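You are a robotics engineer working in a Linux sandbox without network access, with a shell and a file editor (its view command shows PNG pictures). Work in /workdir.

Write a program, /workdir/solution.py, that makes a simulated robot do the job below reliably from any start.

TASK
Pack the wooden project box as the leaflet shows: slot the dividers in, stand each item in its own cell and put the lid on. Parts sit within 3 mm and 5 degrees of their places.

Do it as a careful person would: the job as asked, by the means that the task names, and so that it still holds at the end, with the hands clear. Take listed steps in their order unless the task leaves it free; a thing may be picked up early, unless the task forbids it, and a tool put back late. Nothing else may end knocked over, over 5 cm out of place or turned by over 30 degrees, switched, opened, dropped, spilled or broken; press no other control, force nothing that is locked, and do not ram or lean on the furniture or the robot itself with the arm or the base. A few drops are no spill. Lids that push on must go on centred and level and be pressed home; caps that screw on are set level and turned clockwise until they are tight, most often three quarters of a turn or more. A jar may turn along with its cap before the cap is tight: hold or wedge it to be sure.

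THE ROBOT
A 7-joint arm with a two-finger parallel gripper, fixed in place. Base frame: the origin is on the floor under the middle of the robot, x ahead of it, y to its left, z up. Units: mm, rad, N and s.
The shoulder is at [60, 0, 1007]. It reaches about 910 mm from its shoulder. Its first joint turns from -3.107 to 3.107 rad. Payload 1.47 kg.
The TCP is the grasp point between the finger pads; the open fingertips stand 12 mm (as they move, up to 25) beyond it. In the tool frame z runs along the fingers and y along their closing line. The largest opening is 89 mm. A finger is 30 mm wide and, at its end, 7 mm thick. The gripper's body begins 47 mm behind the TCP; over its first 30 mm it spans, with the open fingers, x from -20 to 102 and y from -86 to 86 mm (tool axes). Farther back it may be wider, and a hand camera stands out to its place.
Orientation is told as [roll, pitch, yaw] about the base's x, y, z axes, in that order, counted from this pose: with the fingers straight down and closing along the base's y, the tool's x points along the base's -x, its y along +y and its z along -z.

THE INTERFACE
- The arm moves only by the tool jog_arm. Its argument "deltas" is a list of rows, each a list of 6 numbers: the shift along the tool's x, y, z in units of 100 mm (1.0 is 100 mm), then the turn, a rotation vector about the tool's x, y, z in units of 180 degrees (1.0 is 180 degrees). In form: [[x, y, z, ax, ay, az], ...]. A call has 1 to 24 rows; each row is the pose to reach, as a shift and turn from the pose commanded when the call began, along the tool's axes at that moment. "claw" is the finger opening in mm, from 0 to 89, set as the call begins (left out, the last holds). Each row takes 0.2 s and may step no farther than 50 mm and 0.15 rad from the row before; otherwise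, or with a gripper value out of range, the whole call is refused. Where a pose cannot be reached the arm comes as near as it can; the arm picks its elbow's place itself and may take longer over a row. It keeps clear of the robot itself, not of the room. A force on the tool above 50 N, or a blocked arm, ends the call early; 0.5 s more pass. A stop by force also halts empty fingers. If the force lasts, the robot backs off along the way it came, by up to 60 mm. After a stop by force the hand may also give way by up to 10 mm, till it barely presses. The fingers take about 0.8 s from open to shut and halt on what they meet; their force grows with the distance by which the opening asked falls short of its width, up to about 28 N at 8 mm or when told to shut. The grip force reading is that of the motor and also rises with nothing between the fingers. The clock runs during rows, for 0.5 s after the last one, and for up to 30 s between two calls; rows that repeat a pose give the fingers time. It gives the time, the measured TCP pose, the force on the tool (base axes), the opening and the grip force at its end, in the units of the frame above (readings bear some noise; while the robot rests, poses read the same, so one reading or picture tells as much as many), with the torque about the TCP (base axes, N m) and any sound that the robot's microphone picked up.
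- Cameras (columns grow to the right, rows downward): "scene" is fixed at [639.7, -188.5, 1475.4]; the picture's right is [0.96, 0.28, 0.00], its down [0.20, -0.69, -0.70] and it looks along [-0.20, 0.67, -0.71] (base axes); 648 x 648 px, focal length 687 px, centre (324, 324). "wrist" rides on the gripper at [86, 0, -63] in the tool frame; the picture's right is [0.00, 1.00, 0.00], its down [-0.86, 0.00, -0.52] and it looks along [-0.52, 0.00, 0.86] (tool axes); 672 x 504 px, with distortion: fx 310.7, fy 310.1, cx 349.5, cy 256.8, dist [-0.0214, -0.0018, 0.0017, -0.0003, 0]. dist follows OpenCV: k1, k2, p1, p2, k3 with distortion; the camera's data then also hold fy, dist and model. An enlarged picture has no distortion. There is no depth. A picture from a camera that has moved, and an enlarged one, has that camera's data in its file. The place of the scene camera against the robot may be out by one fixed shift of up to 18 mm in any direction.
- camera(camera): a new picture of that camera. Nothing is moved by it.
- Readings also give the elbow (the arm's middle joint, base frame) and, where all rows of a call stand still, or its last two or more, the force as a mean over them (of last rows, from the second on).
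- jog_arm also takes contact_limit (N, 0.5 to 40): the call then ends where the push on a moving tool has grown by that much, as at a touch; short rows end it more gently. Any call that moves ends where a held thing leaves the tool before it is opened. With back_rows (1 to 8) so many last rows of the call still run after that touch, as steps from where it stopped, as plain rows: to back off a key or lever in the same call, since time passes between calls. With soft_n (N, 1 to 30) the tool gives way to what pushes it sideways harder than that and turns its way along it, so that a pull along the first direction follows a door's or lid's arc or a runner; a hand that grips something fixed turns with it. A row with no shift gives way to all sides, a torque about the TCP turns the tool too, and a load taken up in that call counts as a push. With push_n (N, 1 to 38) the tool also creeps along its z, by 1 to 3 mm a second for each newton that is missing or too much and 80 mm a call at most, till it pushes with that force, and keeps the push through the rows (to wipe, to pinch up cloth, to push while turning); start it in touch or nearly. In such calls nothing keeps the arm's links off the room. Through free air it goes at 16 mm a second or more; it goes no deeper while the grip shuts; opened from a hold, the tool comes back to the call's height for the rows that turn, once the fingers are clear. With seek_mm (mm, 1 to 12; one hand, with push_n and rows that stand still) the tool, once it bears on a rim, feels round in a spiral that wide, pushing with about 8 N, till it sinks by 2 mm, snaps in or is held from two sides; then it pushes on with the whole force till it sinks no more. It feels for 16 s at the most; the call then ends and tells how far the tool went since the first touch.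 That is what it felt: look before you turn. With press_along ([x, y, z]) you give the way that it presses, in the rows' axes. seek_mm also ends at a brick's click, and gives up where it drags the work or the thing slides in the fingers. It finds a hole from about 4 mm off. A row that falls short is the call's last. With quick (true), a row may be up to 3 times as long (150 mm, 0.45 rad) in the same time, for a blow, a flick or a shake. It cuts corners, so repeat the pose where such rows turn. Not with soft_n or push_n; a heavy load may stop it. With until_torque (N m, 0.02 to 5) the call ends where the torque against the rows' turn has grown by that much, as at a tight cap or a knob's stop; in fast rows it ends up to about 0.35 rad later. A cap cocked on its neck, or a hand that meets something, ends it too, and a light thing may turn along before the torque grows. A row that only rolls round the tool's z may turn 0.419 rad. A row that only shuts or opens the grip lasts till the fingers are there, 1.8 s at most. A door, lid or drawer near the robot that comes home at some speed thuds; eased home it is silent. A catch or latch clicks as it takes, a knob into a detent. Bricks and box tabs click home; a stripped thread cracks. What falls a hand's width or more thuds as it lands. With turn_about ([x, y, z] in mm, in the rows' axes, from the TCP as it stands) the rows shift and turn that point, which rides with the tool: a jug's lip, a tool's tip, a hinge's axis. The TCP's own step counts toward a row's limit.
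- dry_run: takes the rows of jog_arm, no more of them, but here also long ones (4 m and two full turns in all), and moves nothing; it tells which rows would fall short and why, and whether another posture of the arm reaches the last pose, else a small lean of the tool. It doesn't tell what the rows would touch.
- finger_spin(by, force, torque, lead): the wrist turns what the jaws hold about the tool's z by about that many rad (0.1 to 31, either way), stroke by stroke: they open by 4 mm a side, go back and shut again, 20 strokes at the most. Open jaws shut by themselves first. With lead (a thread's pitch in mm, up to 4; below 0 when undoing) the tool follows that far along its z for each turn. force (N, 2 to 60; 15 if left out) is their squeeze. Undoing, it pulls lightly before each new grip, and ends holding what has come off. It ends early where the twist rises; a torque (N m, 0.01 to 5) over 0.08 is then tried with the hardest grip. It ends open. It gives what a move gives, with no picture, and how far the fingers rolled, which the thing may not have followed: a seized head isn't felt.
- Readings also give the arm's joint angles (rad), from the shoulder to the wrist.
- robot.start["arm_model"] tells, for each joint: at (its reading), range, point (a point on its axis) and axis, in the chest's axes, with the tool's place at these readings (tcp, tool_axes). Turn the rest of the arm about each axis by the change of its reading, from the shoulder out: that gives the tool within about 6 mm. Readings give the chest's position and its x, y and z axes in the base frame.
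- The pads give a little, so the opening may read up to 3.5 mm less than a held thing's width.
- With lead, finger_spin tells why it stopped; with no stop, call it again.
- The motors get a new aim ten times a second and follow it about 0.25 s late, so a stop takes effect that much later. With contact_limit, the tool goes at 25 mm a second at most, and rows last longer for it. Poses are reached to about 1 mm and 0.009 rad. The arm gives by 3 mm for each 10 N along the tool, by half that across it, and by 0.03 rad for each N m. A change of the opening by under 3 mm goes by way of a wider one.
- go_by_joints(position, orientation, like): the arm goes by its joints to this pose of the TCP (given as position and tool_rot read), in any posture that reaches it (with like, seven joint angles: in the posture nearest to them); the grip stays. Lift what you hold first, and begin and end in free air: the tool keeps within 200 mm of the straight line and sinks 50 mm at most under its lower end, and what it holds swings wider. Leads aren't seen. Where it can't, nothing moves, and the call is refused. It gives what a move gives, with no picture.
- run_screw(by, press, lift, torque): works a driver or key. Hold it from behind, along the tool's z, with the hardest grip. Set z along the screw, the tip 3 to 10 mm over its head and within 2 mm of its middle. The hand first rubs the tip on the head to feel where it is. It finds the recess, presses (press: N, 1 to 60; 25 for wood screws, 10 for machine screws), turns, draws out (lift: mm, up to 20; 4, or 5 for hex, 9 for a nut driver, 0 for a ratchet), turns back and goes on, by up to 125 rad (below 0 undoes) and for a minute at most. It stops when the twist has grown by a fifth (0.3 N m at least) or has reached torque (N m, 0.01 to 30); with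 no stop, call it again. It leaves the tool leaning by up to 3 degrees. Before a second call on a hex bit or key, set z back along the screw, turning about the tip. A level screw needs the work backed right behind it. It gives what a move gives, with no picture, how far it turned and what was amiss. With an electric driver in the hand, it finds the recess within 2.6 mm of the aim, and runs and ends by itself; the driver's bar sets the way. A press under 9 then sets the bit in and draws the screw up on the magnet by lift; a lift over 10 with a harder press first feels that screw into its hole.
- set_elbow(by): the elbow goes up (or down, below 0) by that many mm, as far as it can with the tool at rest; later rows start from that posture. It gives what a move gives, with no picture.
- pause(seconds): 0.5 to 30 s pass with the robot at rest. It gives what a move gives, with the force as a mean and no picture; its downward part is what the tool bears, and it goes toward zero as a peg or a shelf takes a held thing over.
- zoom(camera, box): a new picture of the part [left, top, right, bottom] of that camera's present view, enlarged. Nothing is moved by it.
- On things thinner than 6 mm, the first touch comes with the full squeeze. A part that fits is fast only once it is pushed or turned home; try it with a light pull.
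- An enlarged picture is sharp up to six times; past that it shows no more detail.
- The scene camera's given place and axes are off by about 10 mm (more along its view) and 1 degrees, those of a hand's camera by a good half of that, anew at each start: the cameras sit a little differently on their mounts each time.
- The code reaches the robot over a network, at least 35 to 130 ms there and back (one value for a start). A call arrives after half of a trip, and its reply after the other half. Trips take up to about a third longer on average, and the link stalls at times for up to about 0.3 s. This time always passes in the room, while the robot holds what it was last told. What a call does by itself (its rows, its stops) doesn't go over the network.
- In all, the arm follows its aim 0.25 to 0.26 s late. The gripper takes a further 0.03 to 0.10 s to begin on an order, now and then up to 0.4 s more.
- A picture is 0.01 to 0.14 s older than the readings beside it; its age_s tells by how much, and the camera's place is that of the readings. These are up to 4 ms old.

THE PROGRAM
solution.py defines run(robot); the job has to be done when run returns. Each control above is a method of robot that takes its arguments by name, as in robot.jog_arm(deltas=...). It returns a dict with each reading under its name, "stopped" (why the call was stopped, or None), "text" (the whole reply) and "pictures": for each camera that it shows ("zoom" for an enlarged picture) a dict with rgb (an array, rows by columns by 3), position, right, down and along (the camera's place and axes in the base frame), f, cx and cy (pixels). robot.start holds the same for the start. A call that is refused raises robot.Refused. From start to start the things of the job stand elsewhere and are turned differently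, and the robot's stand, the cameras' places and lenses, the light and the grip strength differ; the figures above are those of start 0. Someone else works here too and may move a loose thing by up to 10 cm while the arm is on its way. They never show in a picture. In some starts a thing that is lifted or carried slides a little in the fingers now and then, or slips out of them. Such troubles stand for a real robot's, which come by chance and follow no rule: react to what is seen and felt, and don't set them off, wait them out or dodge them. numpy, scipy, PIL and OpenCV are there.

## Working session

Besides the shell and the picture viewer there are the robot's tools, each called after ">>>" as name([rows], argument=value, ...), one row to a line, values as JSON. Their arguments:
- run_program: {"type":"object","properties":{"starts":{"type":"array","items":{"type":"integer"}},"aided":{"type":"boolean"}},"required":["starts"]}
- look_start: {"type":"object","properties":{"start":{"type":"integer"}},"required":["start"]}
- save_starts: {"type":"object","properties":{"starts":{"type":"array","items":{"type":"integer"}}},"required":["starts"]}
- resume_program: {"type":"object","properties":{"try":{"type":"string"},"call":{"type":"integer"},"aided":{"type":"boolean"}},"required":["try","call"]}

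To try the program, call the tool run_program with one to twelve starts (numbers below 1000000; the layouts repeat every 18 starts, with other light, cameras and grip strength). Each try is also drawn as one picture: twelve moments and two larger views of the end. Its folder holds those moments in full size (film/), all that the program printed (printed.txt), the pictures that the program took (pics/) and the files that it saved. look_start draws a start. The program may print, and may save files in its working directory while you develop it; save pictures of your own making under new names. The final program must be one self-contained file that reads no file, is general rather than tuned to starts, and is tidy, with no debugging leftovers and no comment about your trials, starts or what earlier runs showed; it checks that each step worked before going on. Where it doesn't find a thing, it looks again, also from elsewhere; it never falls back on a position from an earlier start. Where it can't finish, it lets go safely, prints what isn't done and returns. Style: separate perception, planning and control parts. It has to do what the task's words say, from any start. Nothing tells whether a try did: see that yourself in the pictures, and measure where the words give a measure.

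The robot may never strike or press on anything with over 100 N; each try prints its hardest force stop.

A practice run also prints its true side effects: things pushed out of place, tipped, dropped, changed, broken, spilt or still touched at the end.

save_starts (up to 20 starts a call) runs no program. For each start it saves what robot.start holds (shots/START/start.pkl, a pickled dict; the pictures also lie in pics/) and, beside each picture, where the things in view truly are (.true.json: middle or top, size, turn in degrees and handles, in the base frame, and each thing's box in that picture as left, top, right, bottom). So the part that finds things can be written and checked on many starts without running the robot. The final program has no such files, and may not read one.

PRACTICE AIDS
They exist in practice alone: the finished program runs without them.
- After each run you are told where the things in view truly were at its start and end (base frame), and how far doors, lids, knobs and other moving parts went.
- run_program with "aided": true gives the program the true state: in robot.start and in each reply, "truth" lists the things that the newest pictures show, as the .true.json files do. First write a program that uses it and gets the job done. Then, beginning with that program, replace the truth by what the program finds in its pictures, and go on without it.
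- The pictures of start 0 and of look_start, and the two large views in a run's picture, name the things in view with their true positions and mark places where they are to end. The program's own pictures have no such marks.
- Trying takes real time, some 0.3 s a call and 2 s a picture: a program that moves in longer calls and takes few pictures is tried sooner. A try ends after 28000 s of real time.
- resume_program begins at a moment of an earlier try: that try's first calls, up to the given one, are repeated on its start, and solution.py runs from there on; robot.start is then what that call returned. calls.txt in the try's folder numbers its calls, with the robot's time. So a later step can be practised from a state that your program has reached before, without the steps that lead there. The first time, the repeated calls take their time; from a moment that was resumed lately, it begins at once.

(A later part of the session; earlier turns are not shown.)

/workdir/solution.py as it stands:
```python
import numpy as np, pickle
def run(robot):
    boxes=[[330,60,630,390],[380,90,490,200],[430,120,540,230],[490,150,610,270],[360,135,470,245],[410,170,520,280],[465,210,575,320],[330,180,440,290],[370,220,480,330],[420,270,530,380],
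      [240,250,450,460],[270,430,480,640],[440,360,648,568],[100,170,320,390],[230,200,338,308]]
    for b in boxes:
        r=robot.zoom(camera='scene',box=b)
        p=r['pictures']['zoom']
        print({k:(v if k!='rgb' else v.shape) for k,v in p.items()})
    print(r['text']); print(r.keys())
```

```bash
cd /workdir; ls runs/002_start0 runs/002_start0/*/; cat runs/002_start0/calls.txt | head; cat > tile.py <<'E'
import sys,cv2,numpy as np
out=sys.argv[1]; n=int(sys.argv[2]); sc=float(sys.argv[3]); fs=sys.argv[4:]
ims=[cv2.imread(f) for f in fs]
h=max(i.shape[0] for i in ims); w=max(i.shape[1] for i in ims)
r=[]
for f,i in zip(fs,ims):
    c=np.zeros((h,w,3),np.uint8); c[:i.shape[0],:i.shape[1]]=i
    c=cv2.resize(c,None,fx=sc,fy=sc,interpolation=cv2.INTER_AREA if sc<1 else cv2.INTER_CUBIC)
    cv2.putText(c,f.split('/')[-1][:-4],(4,14),0,0.45,(0,255,0),1); r.append(c)
while len(r)%n: r.append(np.zeros_like(r[0]))
cv2.imwrite(out,np.vstack([np.hstack(r[i:i+n]) for i in range(0,len(r),n)]))
E
python3 tile.py v/a.png 3 1 $(ls runs/002_start0/pics/*zoom.png | sed -n 2,10p)
```

```text
runs/002_start0:
calls.txt
film
film.png
pics
printed.txt
solution.py

runs/002_start0/film/:
00_0s.png
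01_0s.png
02_0s.png
03_0s.png
04_0s.png
05_0s.png
06_2s.png
07_2s.png
08_2s.png
09_2s.png
10_2s.png
11_2s.png

runs/002_start0/pics/:
000_scene.json
000_scene.png
000_wrist.json
000_wrist.png
001_zoom.json
001_zoom.png
002_zoom.json
002_zoom.png
003_zoom.json
003_zoom.png
004_zoom.json
004_zoom.png
005_zoom.json
005_zoom.png
006_zoom.json
006_zoom.png
007_zoom.json
007_zoom.png
008_zoom.json
008_zoom.png
009_zoom.json
009_zoom.png
010_zoom.json
010_zoom.png
011_zoom.json
011_zoom.png
012_zoom.json
012_zoom.png
013_zoom.json
013_zoom.png
014_zoom.json
014_zoom.png
015_zoom.json
015_zoom.png
1 0.1 s zoom
2 0.3 s zoom
3 0.4 s zoom
4 0.5 s zoom
5 0.6 s zoom
6 0.7 s zoom
7 0.8 s zoom
8 0.9 s zoom
9 1.0 s zoom
10 1.1 s zoom
```

View /workdir/v/a.png

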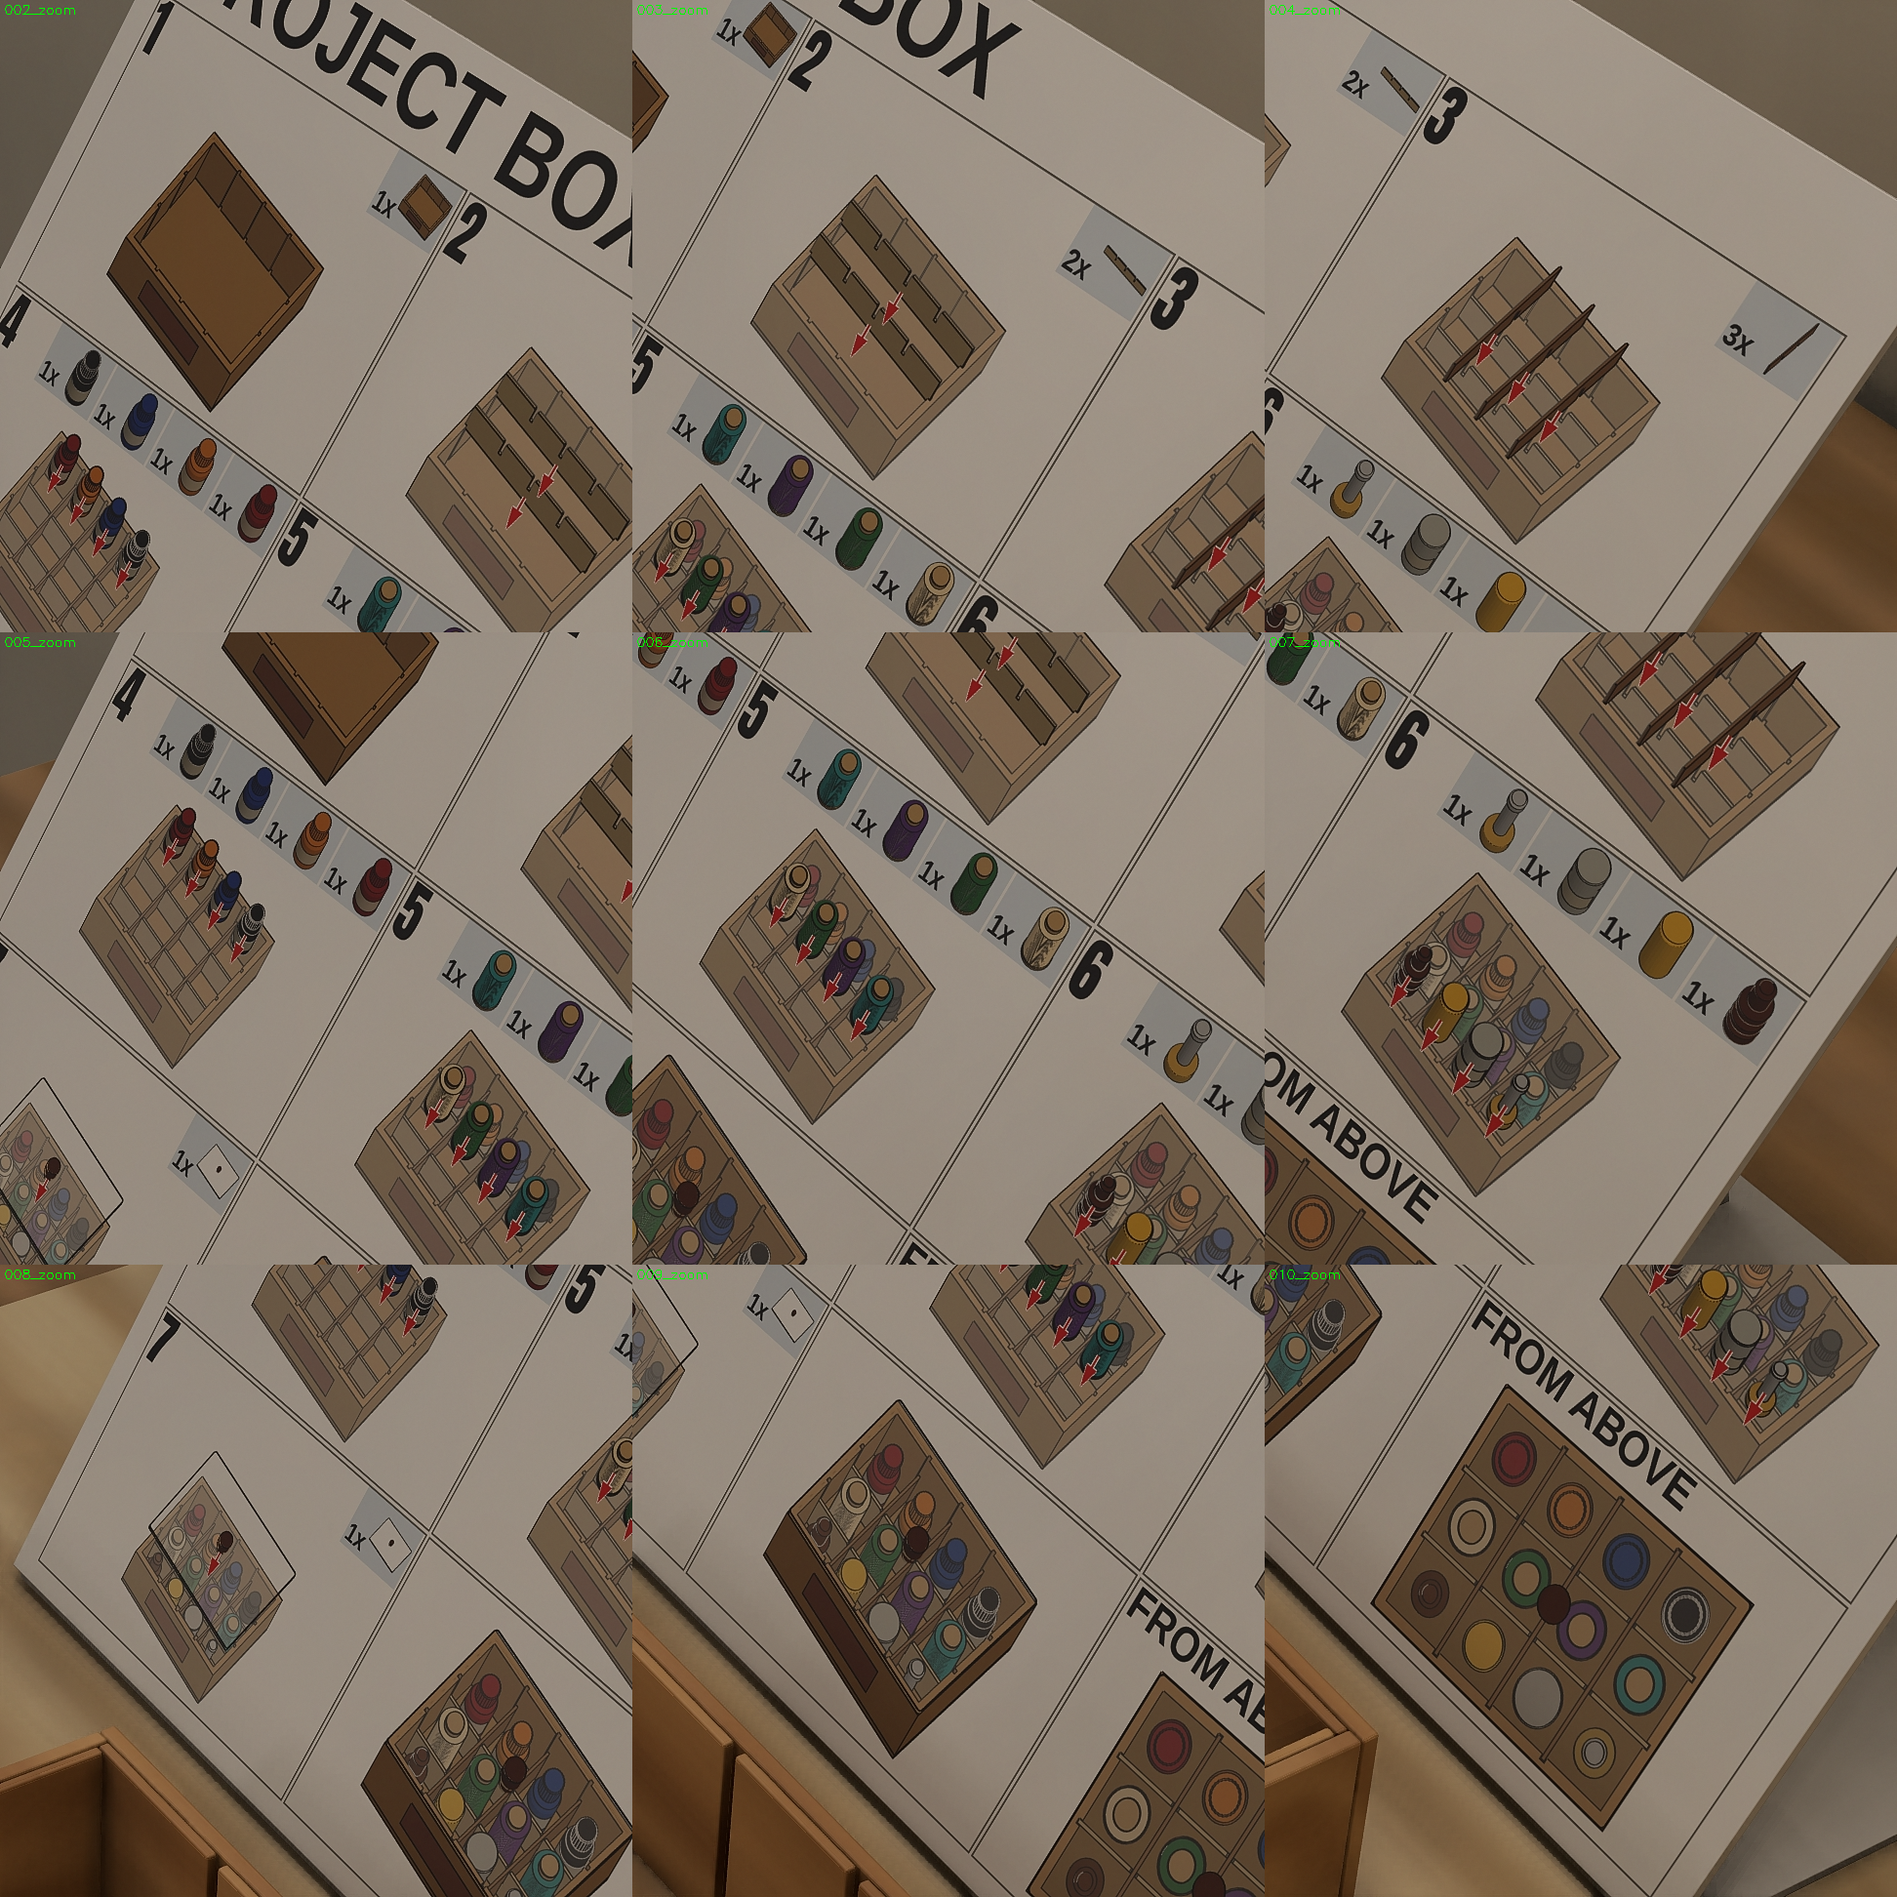

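```bash
cd /workdir; python3 tile.py v/a.png 3 1 $(ls runs/002_start0/pics/*zoom.png | sed -n 11,15p) runs/002_start0/film/11_2s.png
```

```text
(no output)
```

View /workdir/v/a.png

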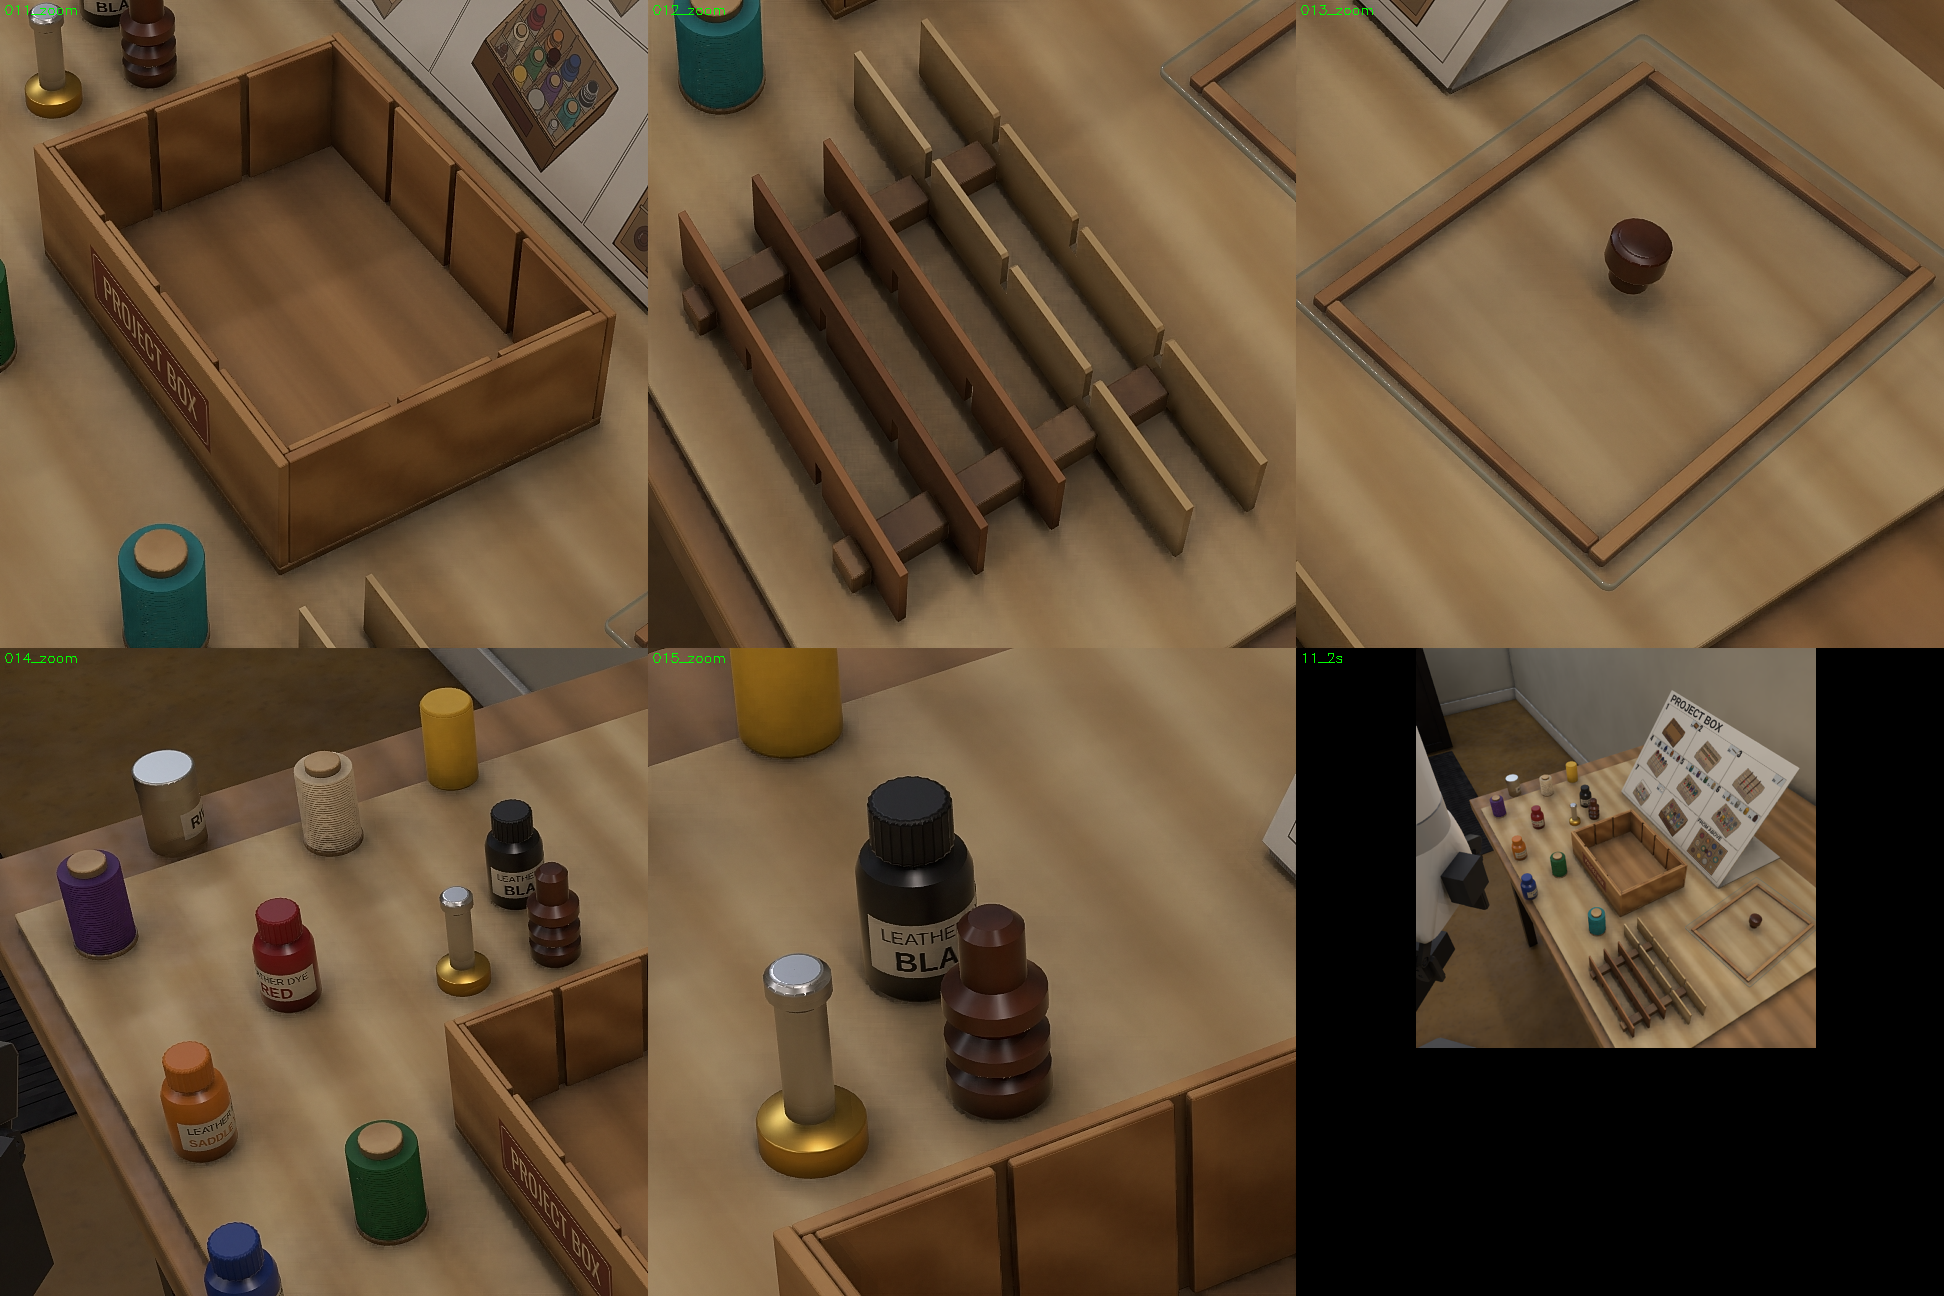

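View /workdir/runs/002_start0/film.png

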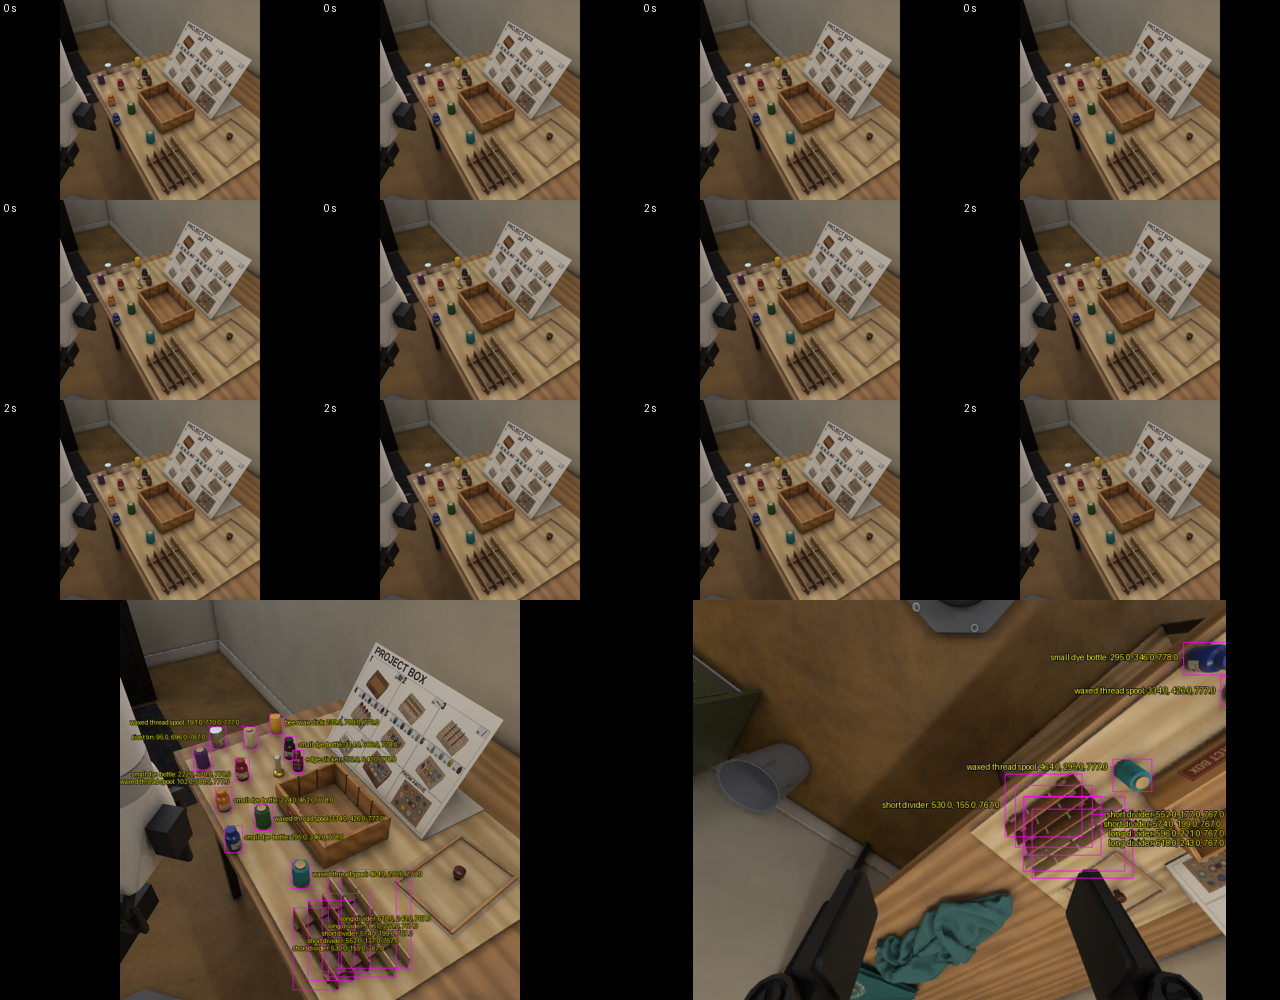

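```bash
cd /workdir; cat > probe_lib.py <<'E'
import numpy as np, pickle, time
from scipy.spatial.transform import Rotation as Rot
R0=np.diag([-1.,1,-1])
def Rof(rpy): return Rot.from_euler('xyz',rpy).as_matrix()@R0
def Rz(a): return Rot.from_rotvec([0,0,a]).as_matrix()
def down(yaw,pitch=0,roll=0): return Rz(yaw)@Rot.from_euler('xy',[roll,pitch]).as_matrix()@R0
class Arm:
    def __init__(s,robot):
        s.r=robot; s.last=robot.start; s.p=np.array(robot.start['position']); s.R=Rof(robot.start['tool_rot']); s.log=[]
    def go(s,p,R=None,step=45,**kw):
        p=np.array(p,float); R=s.R if R is None else R
        rv=Rot.from_matrix(s.R.T@R).as_rotvec()
        n=int(max(1,np.ceil(np.linalg.norm(p-s.p)/step),np.ceil(np.linalg.norm(rv)/0.14)))
        poses=[(s.p+(p-s.p)*k/n,s.R@Rot.from_rotvec(rv*k/n).as_matrix()) for k in range(1,n+1)]
        poses+=[poses[-1]]*kw.pop('hold',1)
        for i in range(0,len(poses),24):
            ch=poses[i:i+24]
            rows=[list(s.R.T@(a-s.p)/100)+list(Rot.from_matrix(s.R.T@b).as_rotvec()/np.pi) for a,b in ch]
            t=time.time()
            s.last=s.r.jog_arm(deltas=rows,**kw); s.p,s.R=ch[-1]
            print('jog %.1fs'%(time.time()-t),len(rows),s.last['stopped'],np.round(np.array(s.last['position'])-s.p,1),np.round(Rot.from_matrix(Rof(s.last['tool_rot'])@s.R.T).as_rotvec(),4),s.last['joint angles'],list(s.last.get('pictures',{})))
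            if s.last['stopped']: break
        return s.last
    def pic(s,cam='wrist',box=None):
        t=time.time()
        r=s.r.camera(camera=cam) if box is None else s.r.zoom(camera=cam,box=box)
        p=list(r['pictures'].values())[0]
        s.log.append(dict(pic=dict(p),cam=cam,box=box,pos=s.last['position'],rot=s.last['tool_rot'],opening=s.last['opening'],cmd=(s.p,s.R)))
        print('pic %.1fs'%(time.time()-t),p['rgb'].shape)
        return r
E
python3 -c "
import pickle,numpy as np
p=pickle.load(open('shots/0/start.pkl','rb'))['pictures']['scene']
def hit(u,v,z):
    d=p['along']+p['right']*(u-p['cx'])/p['f']+p['down']*(v-p['cy'])/p['f']
    return p['position']+d*(z-p['position'][2])/d[2]
for u,v in [(251,297),(349,262),(439,352),(330,400)]: print(hit(u,v,817))
print(hit(331,435,749),hit(492,389,749),hit(333,232,749),hit(550,437,785))
"
cat probe_lib.py > solution.py; cat >> solution.py <<'E'
def run(robot):
    a=Arm(robot); c=np.array([460,490,0.]); Z=np.array([0,0,1.]); y=np.pi/4
    fw=np.array([1,1,0])/2**.5; lf=np.array([-1,1,0])/2**.5
    print(a.go(c-100*fw+1050*Z,down(y))['text']); print(a.pic()['text']); print(a.pic(box=[0,0,672,504])['text']); print(a.pic(box=[200,100,500,400])['text'])
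    a.go(c-60*fw+930*Z,down(y)); a.pic()
    a.go(c+50*fw+950*Z,down(y,0.5)); a.pic(); a.pic(box=[182,130,518,382])
    a.go(c-60*lf+930*Z,down(y+1.3)); a.pic()
    a.go(c-60*fw+980*Z,down(y+.5,-.2)); a.pic()
    a.go(c-60*fw+980*Z,down(y-.5,-.2)); a.pic()
    a.go(c+60*lf+930*Z,down(y-1.3)); a.pic()
    a.go(c-60*fw+100*lf+960*Z,down(y,0,0.3)); a.pic()
    a.go(c-60*fw-100*lf+960*Z,down(y,0,-0.3)); a.pic()
    a.go(c-140*fw-290*lf+900*Z,down(y)); a.pic()
    a.go(c-100*fw-240*lf+900*Z,down(y-1.57)); a.pic()
    a.go(c+40*fw-290*lf+930*Z,down(y)); a.pic()
    a.go(c-160*fw+200*lf+980*Z,down(y)); a.pic()
    a.go(c-160*fw+50*lf+980*Z,down(y,.3)); a.pic()
    for yaw in (0.28+np.pi/2,0.28):
      for o in (89,40,20,0):
        r=a.go([560,150,1100],down(yaw,0.6) if yaw>1 else down(yaw,0,-0.6),claw=o,hold=5); print(r['opening']); a.pic()
        P=robot.start['pictures']['scene']; d=a.p-60*a.R[:,2]-P['position']; u=P['cx']+P['f']*(d@P['right'])/(d@P['along']); v=P['cy']+P['f']*(d@P['down'])/(d@P['along'])
        a.pic('scene',[int(u-170),int(v-170),int(u+170),int(v+170)])
        if yaw<1: break
    print(robot.dry_run(deltas=[[0,0,1,0,0,0],[-9,0,1,0,0,0]]))
    print(robot.pause(seconds=0.5))
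    pickle.dump(a.log,open('probe1.pkl','wb'))
E
```

```text
[347.08109208 453.73528833 817.        ]
[459.40069624 564.54241667 817.        ]
[616.39155708 424.22319499 817.        ]
[502.62593941 309.67026222 817.        ]
[505.13034285 307.08341022 749.        ] [694.20360305 440.46749685 749.        ] [394.58376654 710.75477605 749.        ] [767.55461235 353.7227546  785.        ]
```

```bash
cd /workdir; sed -i 's/\[460,490,0.\]/[481,438,0.]/' solution.py
```

```text
(no output)
```

>>> run_program(starts=[0])

```text
start 0: the program ran to its end; ended at 48 s after 48 calls; force stops 0; side effects: none; picture: runs/003_start0/film.png
truly, at the start (base frame, mm): long divider middle [596.0, 221.0, 767.0], turned -45.0 degrees; long divider middle [618.0, 243.0, 767.0], turned -45.0 degrees; short divider middle [530.0, 155.0, 767.0], turned -45.0 degrees; short divider middle [552.0, 177.0, 767.0], turned -45.0 degrees; short divider middle [574.0, 199.0, 767.0], turned -45.0 degrees; small dye bottle middle [222.0, 570.0, 778.0], turned -3.0 degrees; small dye bottle middle [224.0, 452.0, 778.0], turned 75.0 degrees; small dye bottle middle [295.0, 346.0, 778.0], turned 95.0 degrees; small dye bottle middle [314.0, 686.0, 778.0], turned 50.0 degrees; waxed thread spool middle [191.0, 710.0, 777.0], turned -153.0 degrees; waxed thread spool middle [334.0, 426.0, 777.0], turned 89.0 degrees; waxed thread spool middle [102.0, 588.0, 777.0], turned 114.0 degrees; waxed thread spool middle [464.0, 295.0, 777.0], turned 23.0 degrees; edge slicker middle [352.0, 640.0, 778.0], turned -120.0 degrees; beeswax stick middle [239.0, 789.0, 776.0], turned -32.0 degrees; rivet tin middle [95.0, 696.0, 767.0], turned 124.0 degrees
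truly, at the end (base frame, mm): long divider middle [596.0, 221.0, 767.0], turned -45.0 degrees; long divider middle [618.0, 243.0, 767.0], turned -45.0 degrees; short divider middle [530.0, 155.0, 767.0], turned -45.0 degrees; short divider middle [552.0, 177.0, 767.0], turned -45.0 degrees; short divider middle [574.0, 199.0, 767.0], turned -45.0 degrees; small dye bottle middle [222.0, 570.0, 778.0], turned -3.0 degrees; small dye bottle middle [295.0, 346.0, 778.0], turned 95.0 degrees; small dye bottle middle [314.0, 686.0, 778.0], turned 50.0 degrees; waxed thread spool middle [191.0, 710.0, 777.0], turned -153.0 degrees; waxed thread spool middle [334.0, 426.0, 777.0], turned 89.0 degrees; waxed thread spool middle [464.0, 295.0, 777.0], turned 23.0 degrees; edge slicker middle [352.0, 640.0, 778.0], turned -120.0 degrees; beeswax stick middle [239.0, 789.0, 776.0], turned -32.0 degrees; short leather stamp middle [309.0, 606.0, 778.0], turned 158.0 degrees; clear box lid middle [770.0, 377.0, 767.0], turned 52.0 degrees
5.2 -86.6  52.5] [ 0.0468 -0.2513 -0.2653] [2.396, -1.225, -1.316, 1.721, -1.4, 1.618, -2.628] []
pic 1.3s (504, 672, 3)
jog 3.2s 13 None [-20.9  33.4 -54.9] [ 0.0451 -0.2526 -0.2665] [2.41, 0.347, -1.122, 1.997, 0.084, 0.915, -2.382] []
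pic 1.7s (504, 672, 3)
jog 1.3s 5 None [-56.6  11.3 -36.3] [ 0.0471 -0.2485 -0.268 ] [2.377, -0.051, -1.29, 2.105, -0.11, 1.176, -2.503] []
pic 1.4s (504, 672, 3)
jog 2.5s 13 None [-160.   -30.8   -7.6] [ 0.0733 -0.2634 -0.3229] [2.684, -1.311, -0.824, 1.916, -1.257, 2.721, -3.06] []
89.1
pic 1.3s (504, 672, 3)
pic 1.0s (648, 648, 3)
jog 1.5s 6 None [-160.4  -30.    -7.7] [ 0.069  -0.2633 -0.3244] [2.686, -1.307, -0.827, 1.916, -1.255, 2.719, -3.06] []
40.2
pic 1.7s (504, 672, 3)
pic 0.8s (648, 648, 3)
jog 1.4s 6 None [-160.4  -30.    -7.7] [ 0.069  -0.2633 -0.3244] [2.686, -1.307, -0.827, 1.916, -1.255, 2.719, -3.06] []
19.9
pic 1.3s (504, 672, 3)
pic 0.8s (648, 648, 3)
jog 1.5s 6 None [-160.4  -30.    -7.7] [ 0.069  -0.2633 -0.3244] [2.686, -1.307, -0.827, 1.916, -1.255, 2.719, -3.06] []
0.0
pic 1.3s (504, 672, 3)
pic 0.8s (648, 648, 3)
jog 2.2s 17 None [-164.5  -29.5   -7.4] [ 0.0706 -0.2588 -0.3266] [2.457, -1.059, -0.925, 1.955, -1.126, 2.44, -1.623] []
88.9
pic 1.7s (504, 672, 3)
pic 0.8s (648, 648, 3)
{'stopped': None, 'text': 'would fall short: row 2 (row 2: joint 1 at its end (1 is at the shoulder); short by 572.0 mm and 0.0 rad; no clear posture reaches the last pose from here)', 'would fall short': 'row 2 (row 2: joint 1 at its end (1 is at the shoulder); short by 572.0 mm and 0.0 rad; no clear posture reaches the last pose from here)', 'pictures': {}}
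{'stopped': None, 'text': 'time_s: 47.8\nposition: [395.5, 120.5, 1092.6]\ntool_rot: [-0.56, -0.263, -0.054]\nforce: [0.4, 0.4, 0.3]\nmean force: [-0.16, 0.19, -0.1]\ntorque: [0.03, -0.01, -0.01]\nopening: 88.9\ngrasp_force: 0.0\njoint angles: [2.457, -1.059, -0.925, 1.955, -1.126, 2.44, -1.623]\nelbow: [275.0, -118.9, 1179.8]\nchest position: [0.0, 0.0, 1007.1]\nchest axes: [[1.0, 0.0, 0.0], [0.0, 1.0, 0.0], [0.0, 0.0, 1.0]]', 'time_s': 47.8, 'position': [395.5, 120.5, 1092.6], 'tool_rot': [-0.56, -0.263, -0.054], 'force': [0.4, 0.4, 0.3], 'mean force': [-0.16, 0.19, -0.1], 'torque': [0.03, -0.01, -0.01], 'opening': 88.9, 'grasp_force': 0.0, 'joint angles': [2.457, -1.059, -0.925, 1.955, -1.126, 2.44, -1.623], 'elbow': [275.0, -118.9, 1179.8], 'chest position': [0.0, 0.0, 1007.1], 'chest axes': [[1.0, 0.0, 0.0], [0.0, 1.0, 0.0], [0.0, 0.0, 1.0]], 'pictures': {}}
```

```bash
cd /workdir; d=$(ls -d runs/* | tail -1); ls $d; ls $d/pics | wc -l; cat $d/printed.txt | cut -c1-900
```

```text
calls.txt
film
film.png
pics
printed.txt
probe1.pkl
solution.py
58
jog 2.1s 9 None [1.8 0.7 0.2] [0.0028 0.     0.0006] [2.779, -0.347, -1.765, 1.67, -0.346, 1.408, -2.868] []
time_s: 2.8
position: [412.1, 368.0, 1050.2]
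tool_rot: [0.002, -0.002, 0.786]
force: [-0.3, 0.4, 0.2]
torque: [-0.03, 0.0, -0.02]
opening: 89.1
grasp_force: 0.0
joint angles: [2.779, -0.347, -1.765, 1.67, -0.346, 1.408, -2.868]
elbow: [182.5, 9.4, 1278.5]
joints allow a turn about the tool's z of: [5.934, -0.524]
chest position: [0.0, 0.0, 1007.1]
chest axes: [[1.0, 0.0001, 0.0], [-0.0001, 1.0, 0.0], [0.0, 0.0, 1.0]]
pic 1.4s (504, 672, 3)
taken
pic 1.0s (506, 672, 3)
0.94 times; it has an f, cx and cy of its own
pic 1.0s (506, 672, 3)
1.66 times; it has an f, cx and cy of its own
jog 0.9s 4 None [-0.4 -0.9 -2. ] [ 0.0014  0.0014 -0.0014] [2.922, -0.728, -1.813, 1.744, -0.737, 1.279, -2.639] []
pic 1.2s (504, 672, 3)
jog 1.0s 5 None [-62.8 -63.1 -18.2] [ 0.2867 -0.2889  0.0022] [3.054, -1.073, -1.618, 1.473, -1.021, 1.655, -2.55] []
pic 1.6s (504, 672, 3)
pic 1.0s (506, 672, 3)
jog 1.3s 11 None [-60.5 -22.1 -15.1] [ 0.1142 -0.147  -0.6153] [2.772, -1.326, -1.358, 1.885, -1.443, 1.625, -3.065] []
pic 1.4s (504, 672, 3)
jog 1.6s 7 None [-52.6  25.2 -23.9] [ 0.1136 -0.1539 -0.6187] [2.801, -1.236, -1.279, 2.077, -1.504, 1.543, -2.021] []
pic 1.3s (504, 672, 3)
jog 1.4s 9 None [-52.5  23.8 -26.1] [ 0.1127 -0.1602 -0.62  ] [2.939, -1.096, -1.361, 1.946, -1.417, 1.665, -1.016] []
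pic 1.5s (504, 672, 3)
jog 1.2s 7 None [-19.5 -22.    4.6] [ 0.0452 -0.2503 -0.2728] [3.061, -0.998, -1.587, 1.723, -1.258, 1.477, -0.721] []
pic 1.4s (504, 672, 3)
jog 2.0s 11 None [-27.3  -3.4 -16.2] [ 0.0474 -0.2572 -0.2669] [2.866, -1.203, -1.361, 2.009, -1.311, 1.349, -1.901] []
pic 1.3s (504, 672, 3)
jog 1.2s 6 None [-72.5 -35.2   8.5] [ 0.0435 -0.2538 -0.2667] [2.625, -0.939, -1.314, 2.054, -1.297, 1.744, -2.051] []
pic 1.6s (504, 672, 3)
jog 1.2s 6 None [-110.9  -45.2   14.4] [ 0.0445 -0.2554 -0.2688] [1.843, -1.417, -1.194, 2.407, -1.417, 1.587, -2.51] []
pic 1.2s (504, 672, 3)
jog 2.0s 13 None [-96.1 -48.3  17.3] [ 0.0437 -0.2555 -0.2661] [2.002, -1.237, -1.255, 2.325, -1.36, 1.468, -0.84] []
pic 1.6s (504, 672, 3)
jog 1.8s 13 None [-95.2 -86.6  52.5] [ 0.0468 -0.2513 -0.2653] [2.396, -1.225, -1.316, 1.721, -1.4, 1.618, -2.628] []
pic 1.3s (504, 672, 3)
jog 3.2s 13 None [-20.9  33.4 -54.9] [ 0.0451 -0.2526 -0.2665] [2.41, 0.347, -1.122, 1.997, 0.084, 0.915, -2.382] []
pic 1.7s (504, 672, 3)
jog 1.3s 5 None [-56.6  11.3 -36.3] [ 0.0471 -0.2485 -0.268 ] [2.377, -0.051, -1.29, 2.105, -0.11, 1.176, -2.503] []
pic 1.4s (504, 672, 3)
jog 2.5s 13 None [-160.   -30.8   -7.6] [ 0.0733 -0.2634 -0.3229] [2.684, -1.311, -0.824, 1.916, -1.257, 2.721, -3.06] []
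89.1
pic 1.3s (504, 672, 3)
pic 1.0s (648, 648, 3)
jog 1.5s 6 None [-160.4  -30.    -7.7] [ 0.069  -0.2633 -0.3244] [2.686, -1.307, -0.827, 1.916, -1.255, 2.719, -3.06] []
40.2
pic 1.7s (504, 672, 3)
pic 0.8s (648, 648, 3)
jog 1.4s 6 None [-160.4  -30.    -7.7] [ 0.069  -0.2633 -0.3244] [2.686, -1.307, -0.827, 1.916, -1.255, 2.719, -3.06] []
19.9
pic 1.3s (504, 672, 3)
pic 0.8s (648, 648, 3)
jog 1.5s 6 None [-160.4  -30.    -7.7] [ 0.069  -0.2633 -0.3244] [2.686, -1.307, -0.827, 1.916, -1.255, 2.719, -3.06] []
0.0
pic 1.3s (504, 672, 3)
pic 0.8s (648, 648, 3)
jog 2.2s 17 None [-164.5  -29.5   -7.4] [ 0.0706 -0.2588 -0.3266] [2.457, -1.059, -0.925, 1.955, -1.126, 2.44, -1.623] []
88.9
pic 1.7s (504, 672, 3)
pic 0.8s (648, 648, 3)
{'stopped': None, 'text': 'would fall short: row 2 (row 2: joint 1 at its end (1 is at the shoulder); short by 572.0 mm and 0.0 rad; no clear posture reaches the last pose from here)', 'would fall short': 'row 2 (row 2: joint 1 at its end (1 is at the shoulder); short by 572.0 mm and 0.0 rad; no clear posture reaches the last pose from here)', 'pictures': {}}
{'stopped': None, 'text': 'time_s: 47.8\nposition: [395.5, 120.5, 1092.6]\ntool_rot: [-0.56, -0.263, -0.054]\nforce: [0.4, 0.4, 0.3]\nmean force: [-0.16, 0.19, -0.1]\ntorque: [0.03, -0.01, -0.01]\nopening: 88.9\ngrasp_force: 0.0\njoint angles: [2.457, -1.059, -0.925, 1.955, -1.126, 2.44, -1.623]\nelbow: [275.0, -118.9, 1179.8]\nchest position: [0.0, 0.0, 1007.1]\nchest axes: [[1.0, 0.0, 0.0], [0.0, 1.0, 0.0], [0.0, 0.0, 1.0]]', 'time_s': 47.8, 'position': [395.5, 120.5, 1092.6], 'tool_rot': [-0.56, -0.263, -0.054], 'force': [0.4, 0.4, 0.3], 'mean force': [-0.16, 0.19, -0.1], 'torque': [0.03, -0.01, -0.01], 'opening': 88.9, 'grasp_force': 0.0, 'joint angles': [2.457, -1.059, -0.925, 1.955, -1.126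, 2.44, -1.623], 'elbow': [275.0, -118.9, 1179.8], 'chest position': [0.0, 0.0, 1007.1], 'chest axes': [[1.0, 0.0, 0.0], [0.0, 1.0, 0.0], [0.0, 0.0, 1.0]], 'pictures': {}}
```

```bash
cd /workdir; d=runs/003_start0/pics; ls $d/*.png | tr '\n' ' ' | sed "s#$d/##g"; f=($(ls $d/*.png)); python3 tile.py v/a.png 3 1 ${f[2]} ${f[5]} ${f[14]} ${f[20]} ${f[26]} ${f[28]} ${f[21]} ${f[25]} ${f[17]}
```

```text
000_scene.png 000_wrist.png 002_wrist.png 003_zoom.png 004_zoom.png 006_wrist.png 009_wrist.png 010_zoom.png 012_wrist.png 014_wrist.png 017_wrist.png 019_wrist.png 021_wrist.png 024_wrist.png 026_wrist.png 029_wrist.png 031_wrist.png 034_wrist.png 036_wrist.png 038_wrist.png 039_zoom.png 042_wrist.png 043_zoom.png 045_wrist.png 046_zoom.png 048_wrist.png 049_zoom.png 052_wrist.png 053_zoom.png 
```

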